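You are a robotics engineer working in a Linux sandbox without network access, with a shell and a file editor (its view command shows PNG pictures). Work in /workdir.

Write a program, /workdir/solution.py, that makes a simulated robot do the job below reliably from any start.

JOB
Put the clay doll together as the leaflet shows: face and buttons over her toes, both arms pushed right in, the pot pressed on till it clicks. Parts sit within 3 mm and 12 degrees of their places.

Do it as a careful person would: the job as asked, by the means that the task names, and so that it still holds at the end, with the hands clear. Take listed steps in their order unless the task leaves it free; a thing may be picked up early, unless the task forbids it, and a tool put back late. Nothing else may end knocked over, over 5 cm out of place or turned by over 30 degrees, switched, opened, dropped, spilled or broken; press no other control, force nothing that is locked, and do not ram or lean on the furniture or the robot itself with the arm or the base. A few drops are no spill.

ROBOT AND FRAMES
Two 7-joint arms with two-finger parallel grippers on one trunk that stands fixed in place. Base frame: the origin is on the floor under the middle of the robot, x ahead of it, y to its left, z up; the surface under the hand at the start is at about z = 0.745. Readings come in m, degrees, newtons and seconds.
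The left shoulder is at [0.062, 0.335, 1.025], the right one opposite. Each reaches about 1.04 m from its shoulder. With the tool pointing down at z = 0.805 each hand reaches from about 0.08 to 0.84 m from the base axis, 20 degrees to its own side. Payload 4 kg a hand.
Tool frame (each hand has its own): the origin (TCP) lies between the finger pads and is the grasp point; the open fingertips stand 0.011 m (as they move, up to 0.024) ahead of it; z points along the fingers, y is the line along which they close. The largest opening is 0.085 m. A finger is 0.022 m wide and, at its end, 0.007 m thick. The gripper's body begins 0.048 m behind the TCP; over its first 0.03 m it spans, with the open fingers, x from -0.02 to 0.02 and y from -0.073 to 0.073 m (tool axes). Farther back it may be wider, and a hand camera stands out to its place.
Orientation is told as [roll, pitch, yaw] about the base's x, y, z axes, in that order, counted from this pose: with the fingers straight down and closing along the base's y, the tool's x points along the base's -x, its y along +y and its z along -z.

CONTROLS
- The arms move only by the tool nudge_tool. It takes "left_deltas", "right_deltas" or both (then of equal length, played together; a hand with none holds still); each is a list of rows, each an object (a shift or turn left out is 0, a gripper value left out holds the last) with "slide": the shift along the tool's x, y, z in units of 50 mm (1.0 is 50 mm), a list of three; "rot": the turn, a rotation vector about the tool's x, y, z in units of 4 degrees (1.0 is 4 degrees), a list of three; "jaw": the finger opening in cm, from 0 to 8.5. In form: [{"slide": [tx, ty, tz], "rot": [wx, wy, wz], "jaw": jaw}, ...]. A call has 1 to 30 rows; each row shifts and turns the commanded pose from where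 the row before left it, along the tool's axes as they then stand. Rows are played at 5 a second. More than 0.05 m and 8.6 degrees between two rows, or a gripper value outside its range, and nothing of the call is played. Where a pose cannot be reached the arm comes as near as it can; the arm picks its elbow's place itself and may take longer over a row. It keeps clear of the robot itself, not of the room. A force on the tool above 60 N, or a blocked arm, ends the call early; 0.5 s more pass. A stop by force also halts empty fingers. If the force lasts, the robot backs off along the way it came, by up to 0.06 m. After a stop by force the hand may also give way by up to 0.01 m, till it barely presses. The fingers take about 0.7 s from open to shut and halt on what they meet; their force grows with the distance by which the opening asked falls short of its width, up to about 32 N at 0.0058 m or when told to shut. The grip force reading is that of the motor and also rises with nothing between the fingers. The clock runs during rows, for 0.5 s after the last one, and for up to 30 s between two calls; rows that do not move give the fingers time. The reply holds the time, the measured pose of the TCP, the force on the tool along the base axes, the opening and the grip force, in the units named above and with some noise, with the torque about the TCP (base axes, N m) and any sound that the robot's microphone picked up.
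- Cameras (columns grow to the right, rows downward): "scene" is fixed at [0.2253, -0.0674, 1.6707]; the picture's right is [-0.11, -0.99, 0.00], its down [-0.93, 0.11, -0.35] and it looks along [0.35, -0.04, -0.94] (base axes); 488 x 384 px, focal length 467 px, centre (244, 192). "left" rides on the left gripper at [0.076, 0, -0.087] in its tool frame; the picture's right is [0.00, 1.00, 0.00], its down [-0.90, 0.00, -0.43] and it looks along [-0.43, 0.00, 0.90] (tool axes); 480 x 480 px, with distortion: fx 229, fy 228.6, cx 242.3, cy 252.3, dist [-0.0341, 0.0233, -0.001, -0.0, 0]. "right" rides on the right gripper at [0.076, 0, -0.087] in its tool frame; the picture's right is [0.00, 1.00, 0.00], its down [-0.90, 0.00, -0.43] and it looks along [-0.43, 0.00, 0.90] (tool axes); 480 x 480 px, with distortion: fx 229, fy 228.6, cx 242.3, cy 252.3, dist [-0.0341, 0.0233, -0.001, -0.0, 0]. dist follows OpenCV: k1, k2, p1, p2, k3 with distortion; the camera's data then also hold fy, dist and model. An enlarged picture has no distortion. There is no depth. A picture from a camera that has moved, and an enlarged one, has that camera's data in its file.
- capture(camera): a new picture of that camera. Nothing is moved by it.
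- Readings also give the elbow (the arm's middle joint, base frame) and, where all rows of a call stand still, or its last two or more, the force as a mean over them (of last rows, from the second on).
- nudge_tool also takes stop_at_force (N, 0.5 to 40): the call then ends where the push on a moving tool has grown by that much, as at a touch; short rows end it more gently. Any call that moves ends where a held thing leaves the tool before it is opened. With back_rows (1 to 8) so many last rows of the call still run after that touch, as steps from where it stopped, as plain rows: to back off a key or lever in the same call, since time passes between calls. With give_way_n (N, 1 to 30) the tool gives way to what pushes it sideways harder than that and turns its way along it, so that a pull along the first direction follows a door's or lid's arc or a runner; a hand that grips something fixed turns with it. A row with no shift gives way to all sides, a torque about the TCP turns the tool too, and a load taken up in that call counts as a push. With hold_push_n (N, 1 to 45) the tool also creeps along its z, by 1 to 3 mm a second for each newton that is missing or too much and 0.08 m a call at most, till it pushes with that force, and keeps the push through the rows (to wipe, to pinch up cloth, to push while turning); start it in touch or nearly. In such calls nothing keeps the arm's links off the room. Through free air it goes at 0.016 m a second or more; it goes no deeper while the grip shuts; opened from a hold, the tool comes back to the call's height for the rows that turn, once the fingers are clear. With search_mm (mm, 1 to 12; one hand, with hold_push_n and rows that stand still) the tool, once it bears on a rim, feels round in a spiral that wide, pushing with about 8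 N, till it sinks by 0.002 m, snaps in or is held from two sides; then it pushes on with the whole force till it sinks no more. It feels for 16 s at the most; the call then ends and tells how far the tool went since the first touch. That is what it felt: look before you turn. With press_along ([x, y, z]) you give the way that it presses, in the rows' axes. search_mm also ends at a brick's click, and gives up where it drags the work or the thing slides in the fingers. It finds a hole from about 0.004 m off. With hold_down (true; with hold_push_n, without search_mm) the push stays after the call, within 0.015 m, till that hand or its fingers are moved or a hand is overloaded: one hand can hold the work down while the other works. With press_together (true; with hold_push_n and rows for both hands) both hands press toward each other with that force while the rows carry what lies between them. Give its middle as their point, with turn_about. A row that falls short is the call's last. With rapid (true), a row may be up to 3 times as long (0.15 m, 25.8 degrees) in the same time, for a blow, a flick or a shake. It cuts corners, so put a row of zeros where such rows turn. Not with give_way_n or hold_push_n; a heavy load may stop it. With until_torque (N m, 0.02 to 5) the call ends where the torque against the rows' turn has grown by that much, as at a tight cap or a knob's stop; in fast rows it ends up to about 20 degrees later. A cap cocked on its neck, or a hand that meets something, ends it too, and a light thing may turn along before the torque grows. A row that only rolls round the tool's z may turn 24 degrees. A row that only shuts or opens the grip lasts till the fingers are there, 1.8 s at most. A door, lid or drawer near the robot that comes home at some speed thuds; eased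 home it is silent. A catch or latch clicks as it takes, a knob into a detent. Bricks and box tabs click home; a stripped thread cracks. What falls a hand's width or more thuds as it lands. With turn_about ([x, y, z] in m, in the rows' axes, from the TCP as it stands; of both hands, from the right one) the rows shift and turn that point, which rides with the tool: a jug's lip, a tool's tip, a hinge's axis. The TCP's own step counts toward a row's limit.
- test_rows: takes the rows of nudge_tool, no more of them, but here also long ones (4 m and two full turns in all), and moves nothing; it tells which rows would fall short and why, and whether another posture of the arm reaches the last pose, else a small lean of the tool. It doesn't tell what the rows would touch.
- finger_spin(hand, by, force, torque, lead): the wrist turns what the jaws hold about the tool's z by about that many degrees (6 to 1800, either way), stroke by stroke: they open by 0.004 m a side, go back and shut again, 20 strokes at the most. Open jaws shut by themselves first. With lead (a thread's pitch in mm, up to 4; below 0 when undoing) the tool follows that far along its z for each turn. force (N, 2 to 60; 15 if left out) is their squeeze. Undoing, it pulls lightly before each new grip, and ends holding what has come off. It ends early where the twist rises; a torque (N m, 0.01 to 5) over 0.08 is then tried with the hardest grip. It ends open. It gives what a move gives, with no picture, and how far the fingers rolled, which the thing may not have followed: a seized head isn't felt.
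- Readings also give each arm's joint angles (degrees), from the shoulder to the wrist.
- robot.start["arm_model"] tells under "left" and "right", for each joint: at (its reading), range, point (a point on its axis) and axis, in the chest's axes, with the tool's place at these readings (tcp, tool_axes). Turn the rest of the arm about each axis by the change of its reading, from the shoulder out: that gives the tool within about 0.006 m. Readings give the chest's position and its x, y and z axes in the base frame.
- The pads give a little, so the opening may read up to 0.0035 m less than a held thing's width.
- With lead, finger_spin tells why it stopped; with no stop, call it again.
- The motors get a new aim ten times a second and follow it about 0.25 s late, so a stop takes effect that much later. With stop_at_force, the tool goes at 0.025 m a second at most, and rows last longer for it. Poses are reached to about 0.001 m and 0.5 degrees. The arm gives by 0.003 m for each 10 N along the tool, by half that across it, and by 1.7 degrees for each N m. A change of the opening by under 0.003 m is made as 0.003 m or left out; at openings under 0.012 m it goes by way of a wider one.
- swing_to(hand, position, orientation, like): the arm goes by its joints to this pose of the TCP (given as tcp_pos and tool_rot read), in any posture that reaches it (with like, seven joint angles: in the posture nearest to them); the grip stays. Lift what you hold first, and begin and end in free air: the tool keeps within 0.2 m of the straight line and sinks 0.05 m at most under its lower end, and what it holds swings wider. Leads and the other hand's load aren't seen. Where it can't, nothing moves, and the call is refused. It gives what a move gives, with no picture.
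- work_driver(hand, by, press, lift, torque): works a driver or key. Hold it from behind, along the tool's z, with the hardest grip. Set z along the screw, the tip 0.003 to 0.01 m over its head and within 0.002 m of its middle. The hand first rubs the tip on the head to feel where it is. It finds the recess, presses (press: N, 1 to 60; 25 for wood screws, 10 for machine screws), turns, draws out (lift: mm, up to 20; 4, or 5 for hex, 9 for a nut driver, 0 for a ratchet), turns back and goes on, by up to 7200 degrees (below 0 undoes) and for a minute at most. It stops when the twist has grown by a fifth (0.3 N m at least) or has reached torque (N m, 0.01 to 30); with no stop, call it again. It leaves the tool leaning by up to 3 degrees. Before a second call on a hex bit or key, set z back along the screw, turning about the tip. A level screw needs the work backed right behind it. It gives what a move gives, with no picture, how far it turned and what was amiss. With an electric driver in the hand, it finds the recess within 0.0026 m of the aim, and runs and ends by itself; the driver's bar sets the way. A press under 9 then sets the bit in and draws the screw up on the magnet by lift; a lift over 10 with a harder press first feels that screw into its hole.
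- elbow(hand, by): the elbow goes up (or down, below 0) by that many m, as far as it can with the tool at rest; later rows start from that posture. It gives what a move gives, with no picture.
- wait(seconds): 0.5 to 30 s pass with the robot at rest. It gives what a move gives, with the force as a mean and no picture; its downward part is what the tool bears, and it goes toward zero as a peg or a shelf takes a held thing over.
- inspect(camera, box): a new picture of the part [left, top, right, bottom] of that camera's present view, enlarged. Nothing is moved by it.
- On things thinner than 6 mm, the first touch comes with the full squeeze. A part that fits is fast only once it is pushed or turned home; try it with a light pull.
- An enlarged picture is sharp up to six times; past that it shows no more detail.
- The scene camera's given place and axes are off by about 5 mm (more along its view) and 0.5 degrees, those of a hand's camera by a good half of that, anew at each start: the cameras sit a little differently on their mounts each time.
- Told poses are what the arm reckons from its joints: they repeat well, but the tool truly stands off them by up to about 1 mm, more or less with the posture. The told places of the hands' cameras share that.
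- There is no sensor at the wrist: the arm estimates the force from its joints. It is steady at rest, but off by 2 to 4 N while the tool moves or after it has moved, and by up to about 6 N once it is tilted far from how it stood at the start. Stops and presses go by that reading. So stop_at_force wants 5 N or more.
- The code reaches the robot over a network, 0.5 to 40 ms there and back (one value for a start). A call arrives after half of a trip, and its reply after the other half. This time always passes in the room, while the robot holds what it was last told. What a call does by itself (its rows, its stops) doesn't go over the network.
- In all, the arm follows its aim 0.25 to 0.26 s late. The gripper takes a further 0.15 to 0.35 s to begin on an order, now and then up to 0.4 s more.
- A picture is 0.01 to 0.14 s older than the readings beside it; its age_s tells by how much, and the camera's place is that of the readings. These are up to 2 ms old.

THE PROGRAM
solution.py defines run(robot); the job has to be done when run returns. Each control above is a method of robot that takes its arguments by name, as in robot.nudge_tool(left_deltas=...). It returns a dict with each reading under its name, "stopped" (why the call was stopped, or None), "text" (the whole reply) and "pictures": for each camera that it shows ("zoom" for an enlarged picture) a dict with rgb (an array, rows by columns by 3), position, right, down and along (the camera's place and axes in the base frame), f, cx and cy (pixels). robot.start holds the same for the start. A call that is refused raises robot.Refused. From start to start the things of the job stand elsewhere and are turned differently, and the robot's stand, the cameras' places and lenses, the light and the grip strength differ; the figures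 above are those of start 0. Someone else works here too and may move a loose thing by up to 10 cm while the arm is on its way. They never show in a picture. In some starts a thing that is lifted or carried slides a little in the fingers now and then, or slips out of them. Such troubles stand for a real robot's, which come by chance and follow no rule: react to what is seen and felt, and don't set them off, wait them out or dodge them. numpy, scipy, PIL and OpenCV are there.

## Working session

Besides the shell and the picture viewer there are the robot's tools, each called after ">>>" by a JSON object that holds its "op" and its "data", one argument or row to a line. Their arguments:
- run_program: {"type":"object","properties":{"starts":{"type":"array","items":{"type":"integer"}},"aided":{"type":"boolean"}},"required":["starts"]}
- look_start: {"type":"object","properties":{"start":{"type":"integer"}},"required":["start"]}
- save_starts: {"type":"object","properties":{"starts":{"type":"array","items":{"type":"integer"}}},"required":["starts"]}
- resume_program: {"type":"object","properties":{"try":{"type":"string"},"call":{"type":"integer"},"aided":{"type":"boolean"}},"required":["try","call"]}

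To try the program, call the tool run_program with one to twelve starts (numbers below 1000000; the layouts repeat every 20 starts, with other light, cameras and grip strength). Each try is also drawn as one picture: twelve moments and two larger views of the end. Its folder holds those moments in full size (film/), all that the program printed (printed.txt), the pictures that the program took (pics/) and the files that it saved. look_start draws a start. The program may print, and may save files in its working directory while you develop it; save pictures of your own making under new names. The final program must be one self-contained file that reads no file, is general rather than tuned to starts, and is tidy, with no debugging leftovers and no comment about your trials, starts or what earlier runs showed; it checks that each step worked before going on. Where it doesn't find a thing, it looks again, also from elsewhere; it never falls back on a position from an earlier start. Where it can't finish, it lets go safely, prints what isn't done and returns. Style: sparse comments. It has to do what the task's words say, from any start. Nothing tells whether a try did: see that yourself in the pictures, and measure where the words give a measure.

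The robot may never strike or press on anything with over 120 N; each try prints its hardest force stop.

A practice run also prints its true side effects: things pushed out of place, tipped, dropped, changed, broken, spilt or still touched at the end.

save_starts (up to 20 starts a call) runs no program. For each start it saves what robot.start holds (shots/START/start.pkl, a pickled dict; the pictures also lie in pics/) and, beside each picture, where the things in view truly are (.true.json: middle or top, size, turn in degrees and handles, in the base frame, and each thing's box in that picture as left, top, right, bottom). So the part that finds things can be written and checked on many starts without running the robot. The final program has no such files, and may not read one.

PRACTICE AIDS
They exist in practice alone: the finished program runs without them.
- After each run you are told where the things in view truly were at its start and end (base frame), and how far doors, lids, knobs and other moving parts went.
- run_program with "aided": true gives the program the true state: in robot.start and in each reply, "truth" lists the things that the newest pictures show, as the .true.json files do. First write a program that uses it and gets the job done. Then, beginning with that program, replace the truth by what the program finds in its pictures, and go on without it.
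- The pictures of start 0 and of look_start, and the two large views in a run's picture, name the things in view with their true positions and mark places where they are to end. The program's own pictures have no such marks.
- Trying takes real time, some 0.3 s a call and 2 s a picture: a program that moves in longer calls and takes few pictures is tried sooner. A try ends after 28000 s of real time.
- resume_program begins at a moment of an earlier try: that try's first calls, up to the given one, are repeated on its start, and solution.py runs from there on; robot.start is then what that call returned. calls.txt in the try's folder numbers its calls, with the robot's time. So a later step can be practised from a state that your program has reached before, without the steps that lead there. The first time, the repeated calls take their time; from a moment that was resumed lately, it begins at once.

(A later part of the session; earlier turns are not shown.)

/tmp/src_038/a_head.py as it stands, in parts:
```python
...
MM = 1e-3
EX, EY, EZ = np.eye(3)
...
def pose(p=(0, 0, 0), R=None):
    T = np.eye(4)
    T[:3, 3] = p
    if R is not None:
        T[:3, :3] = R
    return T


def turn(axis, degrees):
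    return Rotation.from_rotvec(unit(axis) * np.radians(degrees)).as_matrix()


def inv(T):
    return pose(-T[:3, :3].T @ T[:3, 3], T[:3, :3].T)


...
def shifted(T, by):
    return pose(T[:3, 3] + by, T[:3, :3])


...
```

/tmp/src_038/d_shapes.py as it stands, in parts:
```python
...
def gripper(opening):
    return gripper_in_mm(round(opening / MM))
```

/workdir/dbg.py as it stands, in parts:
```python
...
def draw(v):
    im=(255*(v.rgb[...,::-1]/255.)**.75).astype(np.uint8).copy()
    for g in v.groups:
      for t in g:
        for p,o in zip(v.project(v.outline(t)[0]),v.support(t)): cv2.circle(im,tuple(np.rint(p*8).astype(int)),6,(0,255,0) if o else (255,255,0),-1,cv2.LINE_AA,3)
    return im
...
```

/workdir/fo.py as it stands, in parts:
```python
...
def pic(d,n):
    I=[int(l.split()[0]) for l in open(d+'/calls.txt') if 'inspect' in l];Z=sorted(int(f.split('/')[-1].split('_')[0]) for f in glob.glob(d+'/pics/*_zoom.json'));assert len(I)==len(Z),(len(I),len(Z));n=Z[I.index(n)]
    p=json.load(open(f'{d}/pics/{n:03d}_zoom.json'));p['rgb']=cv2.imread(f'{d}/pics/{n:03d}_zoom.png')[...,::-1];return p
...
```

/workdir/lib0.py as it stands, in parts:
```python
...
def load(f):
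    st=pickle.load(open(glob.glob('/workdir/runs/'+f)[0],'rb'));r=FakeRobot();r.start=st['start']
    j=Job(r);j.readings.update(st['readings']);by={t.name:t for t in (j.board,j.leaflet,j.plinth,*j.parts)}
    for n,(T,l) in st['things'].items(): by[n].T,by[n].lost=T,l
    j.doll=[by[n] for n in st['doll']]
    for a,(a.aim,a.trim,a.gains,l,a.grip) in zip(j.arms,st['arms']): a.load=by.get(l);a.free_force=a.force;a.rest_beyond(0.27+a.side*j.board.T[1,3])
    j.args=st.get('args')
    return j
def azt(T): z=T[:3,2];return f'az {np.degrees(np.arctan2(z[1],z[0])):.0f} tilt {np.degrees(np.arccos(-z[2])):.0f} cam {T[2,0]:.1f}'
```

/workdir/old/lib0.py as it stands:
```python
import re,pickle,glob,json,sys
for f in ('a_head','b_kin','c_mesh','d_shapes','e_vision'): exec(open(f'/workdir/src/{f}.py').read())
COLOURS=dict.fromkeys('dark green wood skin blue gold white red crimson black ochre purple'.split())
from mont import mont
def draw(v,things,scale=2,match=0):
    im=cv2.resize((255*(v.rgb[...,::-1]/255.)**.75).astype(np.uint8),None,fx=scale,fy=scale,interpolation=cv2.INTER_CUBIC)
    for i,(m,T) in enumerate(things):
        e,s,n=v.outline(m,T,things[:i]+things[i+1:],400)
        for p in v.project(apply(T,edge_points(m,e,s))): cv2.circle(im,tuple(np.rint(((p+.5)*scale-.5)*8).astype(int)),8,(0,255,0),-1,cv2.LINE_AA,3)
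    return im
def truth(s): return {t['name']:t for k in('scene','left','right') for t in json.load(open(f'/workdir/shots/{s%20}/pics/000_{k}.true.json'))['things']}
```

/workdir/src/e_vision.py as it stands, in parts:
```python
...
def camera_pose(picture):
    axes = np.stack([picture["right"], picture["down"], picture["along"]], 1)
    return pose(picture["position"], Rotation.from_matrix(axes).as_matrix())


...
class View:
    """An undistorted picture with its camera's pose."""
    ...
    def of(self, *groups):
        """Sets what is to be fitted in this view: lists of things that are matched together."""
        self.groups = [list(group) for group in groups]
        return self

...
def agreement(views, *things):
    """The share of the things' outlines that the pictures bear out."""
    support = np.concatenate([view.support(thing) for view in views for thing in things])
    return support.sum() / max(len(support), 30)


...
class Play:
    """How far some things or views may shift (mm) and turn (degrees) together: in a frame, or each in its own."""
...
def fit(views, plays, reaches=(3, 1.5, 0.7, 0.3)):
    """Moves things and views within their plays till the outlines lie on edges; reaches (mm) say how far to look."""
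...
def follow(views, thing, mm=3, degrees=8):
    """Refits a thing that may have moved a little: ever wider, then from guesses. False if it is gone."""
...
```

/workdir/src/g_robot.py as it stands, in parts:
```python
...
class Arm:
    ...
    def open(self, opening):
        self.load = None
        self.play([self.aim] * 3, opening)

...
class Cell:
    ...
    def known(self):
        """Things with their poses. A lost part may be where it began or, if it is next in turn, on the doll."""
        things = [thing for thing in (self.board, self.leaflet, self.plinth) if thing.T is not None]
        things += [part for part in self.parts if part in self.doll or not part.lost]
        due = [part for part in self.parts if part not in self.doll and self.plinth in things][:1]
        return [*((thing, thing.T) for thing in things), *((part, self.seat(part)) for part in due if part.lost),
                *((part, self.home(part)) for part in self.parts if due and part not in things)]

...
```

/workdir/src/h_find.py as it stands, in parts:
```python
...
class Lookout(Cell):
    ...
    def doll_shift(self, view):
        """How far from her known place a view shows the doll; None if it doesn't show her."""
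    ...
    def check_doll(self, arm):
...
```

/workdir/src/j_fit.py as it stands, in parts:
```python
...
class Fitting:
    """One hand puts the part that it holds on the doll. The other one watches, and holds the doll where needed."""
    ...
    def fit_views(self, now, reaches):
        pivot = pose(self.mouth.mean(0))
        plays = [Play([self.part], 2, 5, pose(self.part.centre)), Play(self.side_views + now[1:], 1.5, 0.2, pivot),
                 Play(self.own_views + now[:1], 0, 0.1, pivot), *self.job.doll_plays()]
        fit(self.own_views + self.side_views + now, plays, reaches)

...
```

View /tmp/a.png

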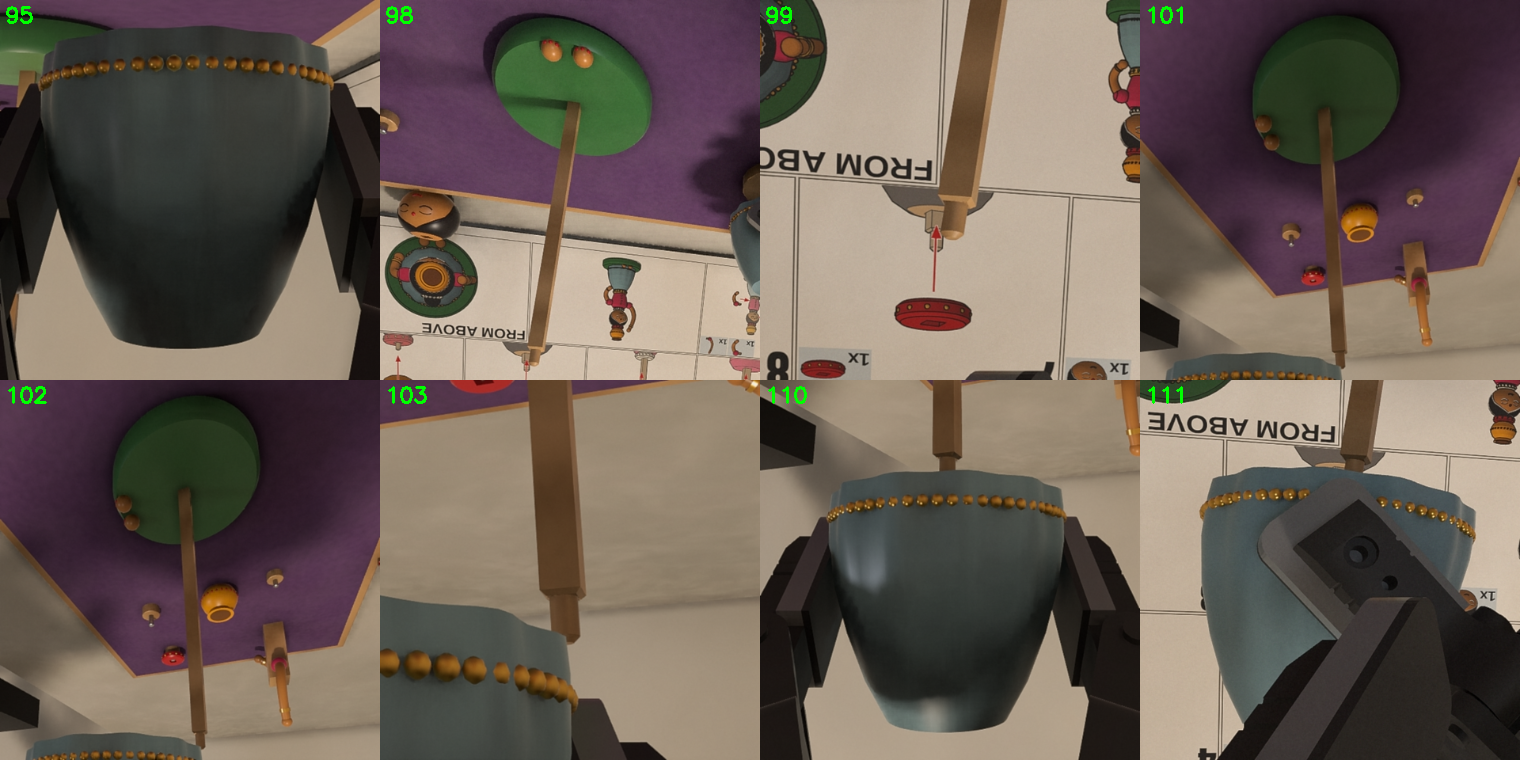

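```bash
cd /workdir; cat > t.py <<'E'
exec(open('fo.py').read())
d='runs/042_start123'
j=load('043_start123/state_8*.pkl') if glob.glob('runs/043_start123/state_8*.pkl') else load('043_start123/state_7*.pkl')
ims=[]
for c in [110,216,218,242,348,395,417,418,514]:
    q=pic(d,c);a=j.arms[c in(395,417,514)];T=camera_pose(q)@inv(a.mount);print(c,T[:3,3]*1000,azt(T))
    im=cv2.resize(np.ascontiguousarray(q['rgb'][...,::-1]),(380,380));cv2.putText(im,str(c),(5,22),0,.7,(0,255,0),2);ims.append(im)
ims=ims[1:]
cv2.imwrite('/tmp/a.png',np.vstack([np.hstack(ims[:4]),np.hstack(ims[4:])]))
E
./py t.py; ls runs/043_start123/*.pkl; sed -n 78,84p runs/042_start123/calls.txt
```

```text
110 [579.17  15.06 941.56] az -111 tilt 48 cam -0.7
216 [579.08  16.36 933.73] az -112 tilt 48 cam -0.7
218 [579.01  16.15 945.61] az -112 tilt 48 cam -0.7
242 [578.87  14.37 941.6 ] az -110 tilt 48 cam -0.7
348 [580.28  15.78 935.03] az -112 tilt 49 cam -0.7
395 [426.     6.8  877.61] az -103 tilt 44 cam -0.5
417 [582.31  23.69 938.66] az -119 tilt 61 cam 0.9
418 [595.13 -56.71 947.47] az 105 tilt 55 cam -0.8
514 [582.47  24.72 930.32] az -119 tilt 61 cam 0.9
runs/043_start123/state_100.pkl
runs/043_start123/state_80.pkl
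78 121.2 s nudge_tool
79 122.7 s nudge_tool
80 122.7 s inspect
81 136.5 s nudge_tool
82 138.0 s nudge_tool
83 144.6 s nudge_tool
84 145.5 s nudge_tool
```

View /tmp/a.png

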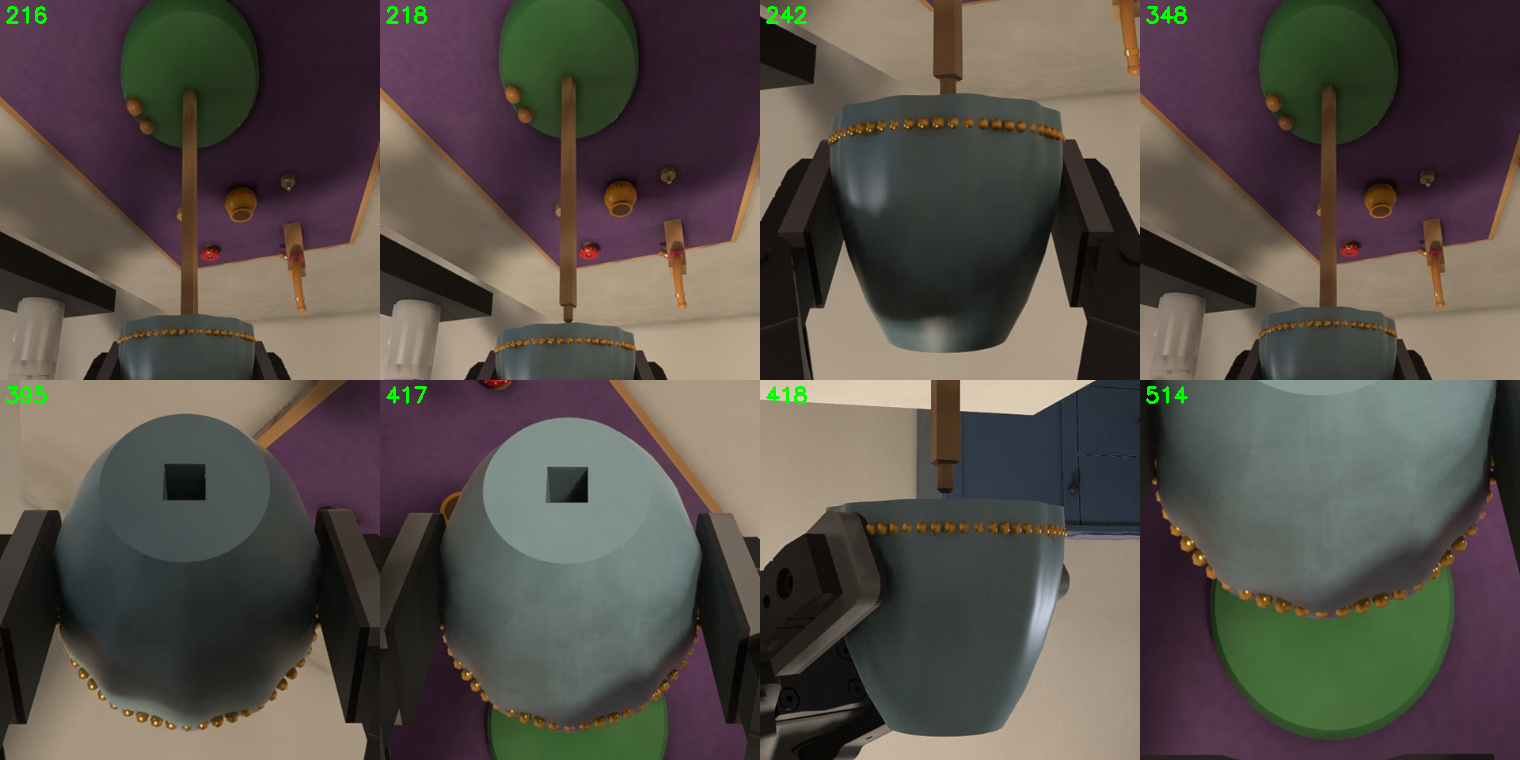

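```bash
cd /workdir; cat > t.py <<'E'
exec(open('fo.py').read())
d='runs/042_start123'
j=load('043_start123/state_80.pkl');a=j.arms[0]
I=[int(l.split()[0]) for l in open(d+'/calls.txt') if 'inspect' in l]
for c,n in zip(I,I[1:]):
    if n-c>50: T=camera_pose(pic(d,n))@inv(a.mount);print(n,T[:3,3]*1000,azt(T))
p=j.parts[0];ims=[]
def ypr(T): return Rotation.from_matrix(T[:3,:3]).as_euler('xyz',degrees=True)
def V(c,w):
    q=pic(d,c);return View(q,camera_pose(q)@a.trim,a.gains,j.known()+[(gripper(w),camera_pose(q)@inv(a.mount))]).of([p])
for c in (85,87):
    v=V(c,.068);print(c,follow([v],p,(3,3,.5),(.3,.3,2)),p.T[:3,3]*1000,ypr(p.T),agreement([v],p));ims.append(draw(v))
p.T=T0=shifted(p.T,25*MM*EZ);v=V(95,.056)
print(follow([v],p,2),p.T[:3,3]*1000,ypr(p.T),agreement([v],p));ims.append(draw(v))
T1=p.T
for y in range(-15,40,5):
    p.T=T1@pose(R=turn(EZ,y-ypr(T1)[2]));fit([v],[Play([p],1,(4,4,.1),pose(p.centre))],(1,.5,.3));print(y,p.T[:3,3]*1000,ypr(p.T),round(agreement([v],p),2))
cv2.imwrite('/tmp/a.png',np.hstack(ims))
E
./py t.py
```

```text
216 [579.08  16.36 933.73] az -112 tilt 48 cam -0.7
348 [580.28  15.78 935.03] az -112 tilt 49 cam -0.7
514 [582.33  24.49 929.9 ] az -119 tilt 61 cam 0.9
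644 [583.16  25.23 930.98] az -119 tilt 61 cam 0.9
812 [578.07  26.75 931.59] az -90 tilt 60 cam 0.9
939 [578.51  25.91 931.68] az -90 tilt 61 cam 0.9
1120 [582.83  22.53 931.51] az -121 tilt 60 cam 0.9
1261 [582.71  23.93 931.76] az -121 tilt 60 cam 0.9
1431 [583.15  25.29 932.23] az -120 tilt 63 cam 0.9
1581 [583.73  25.77 932.66] az -120 tilt 63 cam 0.9
1763 [583.15  25.09 934.41] az -121 tilt 60 cam 0.9
1919 [583.59  24.86 934.37] az -121 tilt 61 cam 0.9
85 True [627.24 140.41 763.58] [ 0.47 -0.1   5.19] 0.8905109489051095
87 True [627.98 135.45 763.83] [ 0.44 -0.25  6.72] 0.788135593220339
True [627.82 137.99 787.93] [-0.13 -0.74  4.27] 0.8
-15 [627.92 135.94 788.46] [ -2.25  -1.98 -14.95] 0.61
-10 [626.58 138.65 788.06] [-0.01  0.63 -9.99] 0.68
-5 [626.67 138.76 788.04] [ 0.06  0.49 -4.99] 0.86
0 [626.96 138.92 788.03] [ 0.21  0.04 -0.  ] 0.91
5 [627.88 138.01 787.85] [ 0.02 -0.78  4.99] 0.79
10 [627.83 137.73 788.22] [-0.98 -1.16 10.  ] 0.58
15 [627.91 135.86 788.49] [-3.   -0.56 15.03] 0.62
20 [626.64 138.5  788.07] [ 0.1   0.52 20.01] 0.64
25 [626.66 138.75 788.05] [ 0.3   0.43 25.01] 0.88
30 [626.99 138.94 788.02] [ 0.22 -0.13 30.  ] 0.94
35 [627.88 138.03 787.85] [-0.34 -0.7  35.  ] 0.8
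```

View /tmp/a.png

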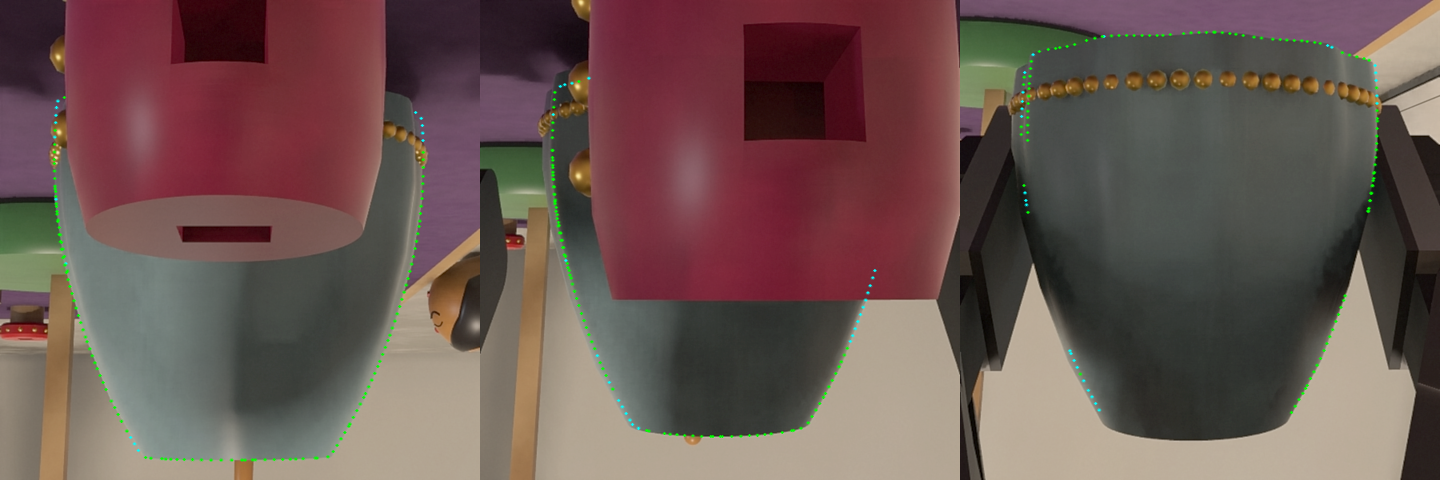

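```bash
cd /workdir; grep -n "def toes" -A14 src/d_shapes.py; cat > t1.py <<'E'
exec(open('fo.py').read())
d='runs/042_start123'
j=load('043_start123/state_80.pkl');a,h=j.arms;p=j.parts[0];P=j.plinth
def ypr(T): return Rotation.from_matrix(T[:3,:3]).as_euler('xyz',degrees=True)
def V(c,a,w):
    q=pic(d,c);return View(q,camera_pose(q)@a.trim,a.gains,j.known()+[(gripper(w),camera_pose(q)@inv(a.mount))]).of(j.doll)
E
cat > t.py <<'E'
exec(open('t1.py').read())
v=V(98,h,.085);j.whole_doll=lambda *k:v;j.check_doll(h);print(P.T[:3,3]*1000,ypr(P.T),agreement([v],P))
p.T=shifted(p.T,25*MM*EZ);p.T=camera_pose(pic(d,101))@inv(camera_pose(pic(d,95)))@p.T
a.load=p;a.grip=np.eye(4);f=Fitting(j,a);f.side_views=[v,V(99,h,.085)]
s=j.doll_shift(V(101,a,.056));print('shift',s*1000)
if np.linalg.norm(s)>3*MM:
    for m in j.doll+f.side_views: m.T=shifted(m.T,s)
f.own_views=[V(102,a,.056),V(103,a,.056)]
for r in (4,2,1,.5): f.fit_views([],(r,));print(P.T[:3,3]*1000,ypr(P.T),[round(agreement([v],P),2) for v in f.own_views+f.side_views])
cv2.imwrite('/tmp/a.png',np.hstack([cv2.resize(draw(v),(380,380)) for v in f.own_views+f.side_views]))
E
./py t.py
```

```text
12:def toes():
13-    return [(ball((-33.7, y, 15.6), (4.8, 4.6, 4.3), 16), "skin") for y in (-7, 7)]
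14-
15-
16-def make_plinth():
17-    disc = lathe([(0, 0), (38, 0), (40, 1.5), (40, 11.1), (38.1, 14), (0, 14)], 48)
18-    rod = lathe([(-3, 14), (-3, 152.2), (-2.15, 153), (2.15, 153), (2.15, 159), (1.1, 160), (0, 160)], 16)
19-    return Mesh((disc, "green"), (rod, "wood"), *toes())
20-
21-
22-def make_skirt():
23-    wall = smooth([(28.2, 0), (28.1, 10), (26.7, 20), (23.7, 30), (19.5, 40), (13.6, 50)], 13)
24-    grid = lathe([(-HOLE, 50), (-HOLE, 0), *wall, (-HOLE, 50)], 72)
25-    pleats = np.cos(12 * np.arctan2(grid[2, :, 1], grid[2, :, 0])) * smooth([0.8, 0.3, 0], 13)[:, None]
26-    grid[2:-1, :, :2] *= 1 + (pleats / wall[:, :1])[..., None]
[578.34  13.95 754.38] [ 0.   -0.   -0.03] 0.9349397590361446
shift [-0.78  0.59  1.05]
[577.39  14.31 755.05] [ 0.   -0.    0.01] [np.float64(0.87), np.float64(0.98), np.float64(0.95), np.float64(0.98)]
[577.4   14.37 755.07] [-0.   -0.    0.04] [np.float64(0.87), np.float64(0.97), np.float64(0.95), np.float64(0.99)]
[577.41  14.42 755.09] [-0.   -0.    0.02] [np.float64(0.87), np.float64(0.98), np.float64(0.95), np.float64(0.99)]
[577.41  14.45 755.09] [-0.   -0.    0.02] [np.float64(0.88), np.float64(0.98), np.float64(0.95), np.float64(0.99)]
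```

View /tmp/a.png

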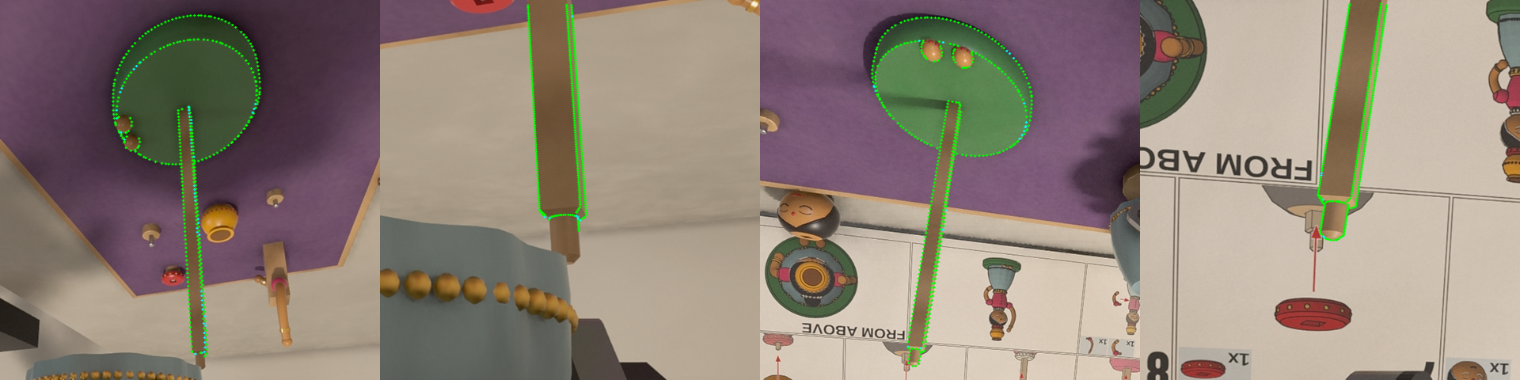

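```bash
cd /workdir; cat > t.py <<'E'
exec(open('t1.py').read())
I=[int(l.split()[0]) for l in open(d+'/calls.txt') if 'inspect' in l]
for c in (85,87,95,101,104,110): T=camera_pose(pic(d,c))@inv(a.mount);print(c,T[:3,3]*1000,azt(T))
C=[c for c in I if 646<c<715 or 941<c<1062];print(C)
ims=[]
for c in C[:48]:
    q=pic(d,c);T=camera_pose(q)@inv(a.mount)
    im=cv2.resize(np.ascontiguousarray(q['rgb'][...,::-1]),(180,180));cv2.putText(im,f"{c} {azt(T).split()[1]}",(3,14),0,.5,(0,255,0),1);ims.append(im)
ims+=[ims[0]*0]*(-len(ims)%8)
cv2.imwrite('/tmp/a.png',np.vstack([np.hstack(ims[k:k+8]) for k in range(0,len(ims),8)]))
E
./py t.py
```

```text
85 [628.83 172.27 807.34] az -90 tilt 48 cam -0.7
87 [627.69 154.88 793.57] az -87 tilt 48 cam -0.7
95 [628.18 140.36 810.8 ] az -82 tilt 48 cam -0.7
101 [557.66  63.65 947.41] az -111 tilt 48 cam -0.7
104 [557.58  63.64 947.32] az -111 tilt 48 cam -0.7
110 [579.17  15.06 941.56] az -111 tilt 48 cam -0.7
[651, 654, 658, 660, 670, 673, 676, 678, 689, 694, 695, 697, 698, 699, 700, 701, 706, 707, 947, 951, 955, 957, 968, 972, 975, 977, 988, 993, 994, 996, 997, 998, 999, 1000, 1005, 1006, 1009, 1010]
```

View /tmp/a.png

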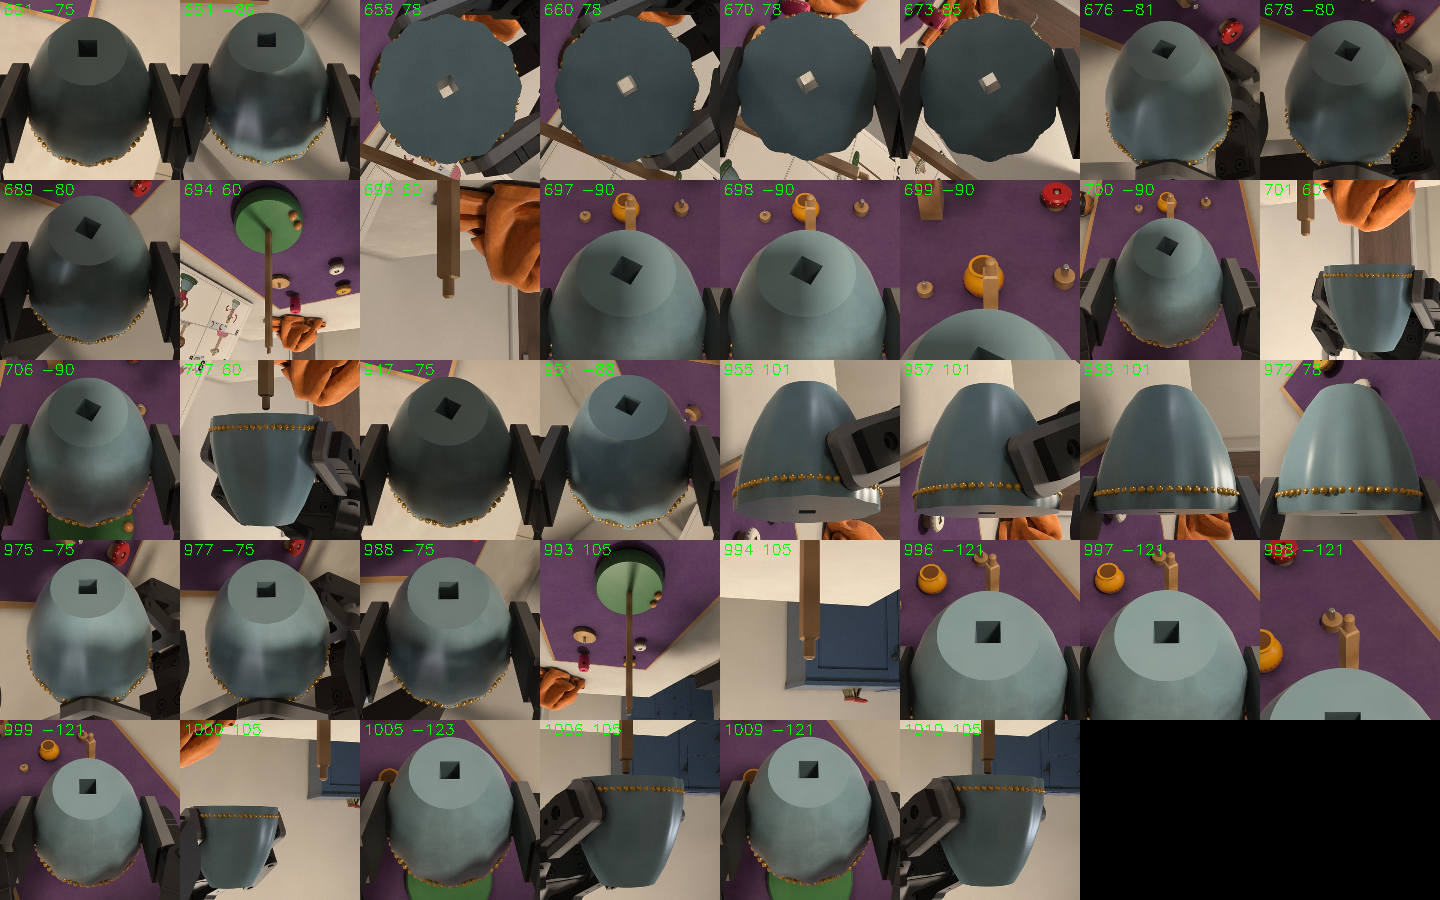

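```bash
cd /workdir && ls && cat build.sh && wc -l src/*.py
```

```text
__pycache__
build.sh
dbg.py
e.py
e1.py
ed.py
exp.py
exp0.py
fo.py
lg
lib0.py
mc.py
mont.py
old
pics
py
rc.py
rc2.py
runs
shots
sm
solution.py
solution_042.py
sq
src
start0
t.py
t0.py
t1.py
t2.py
tb
tune2.py
#!/bin/bash
# build.sh [extra files]: solution.py = src/*.py + extras (none = final)
cd /workdir; cat src/*.py "$@" > solution.py; python3 -m py_compile solution.py; wc -l solution.py
    85 src/a_head.py
    76 src/b_kin.py
   129 src/c_mesh.py
   155 src/d_shapes.py
   353 src/e_vision.py
   102 src/f_parts.py
   298 src/g_robot.py
   301 src/h_find.py
   227 src/i_take.py
   384 src/j_fit.py
  2110 total
```

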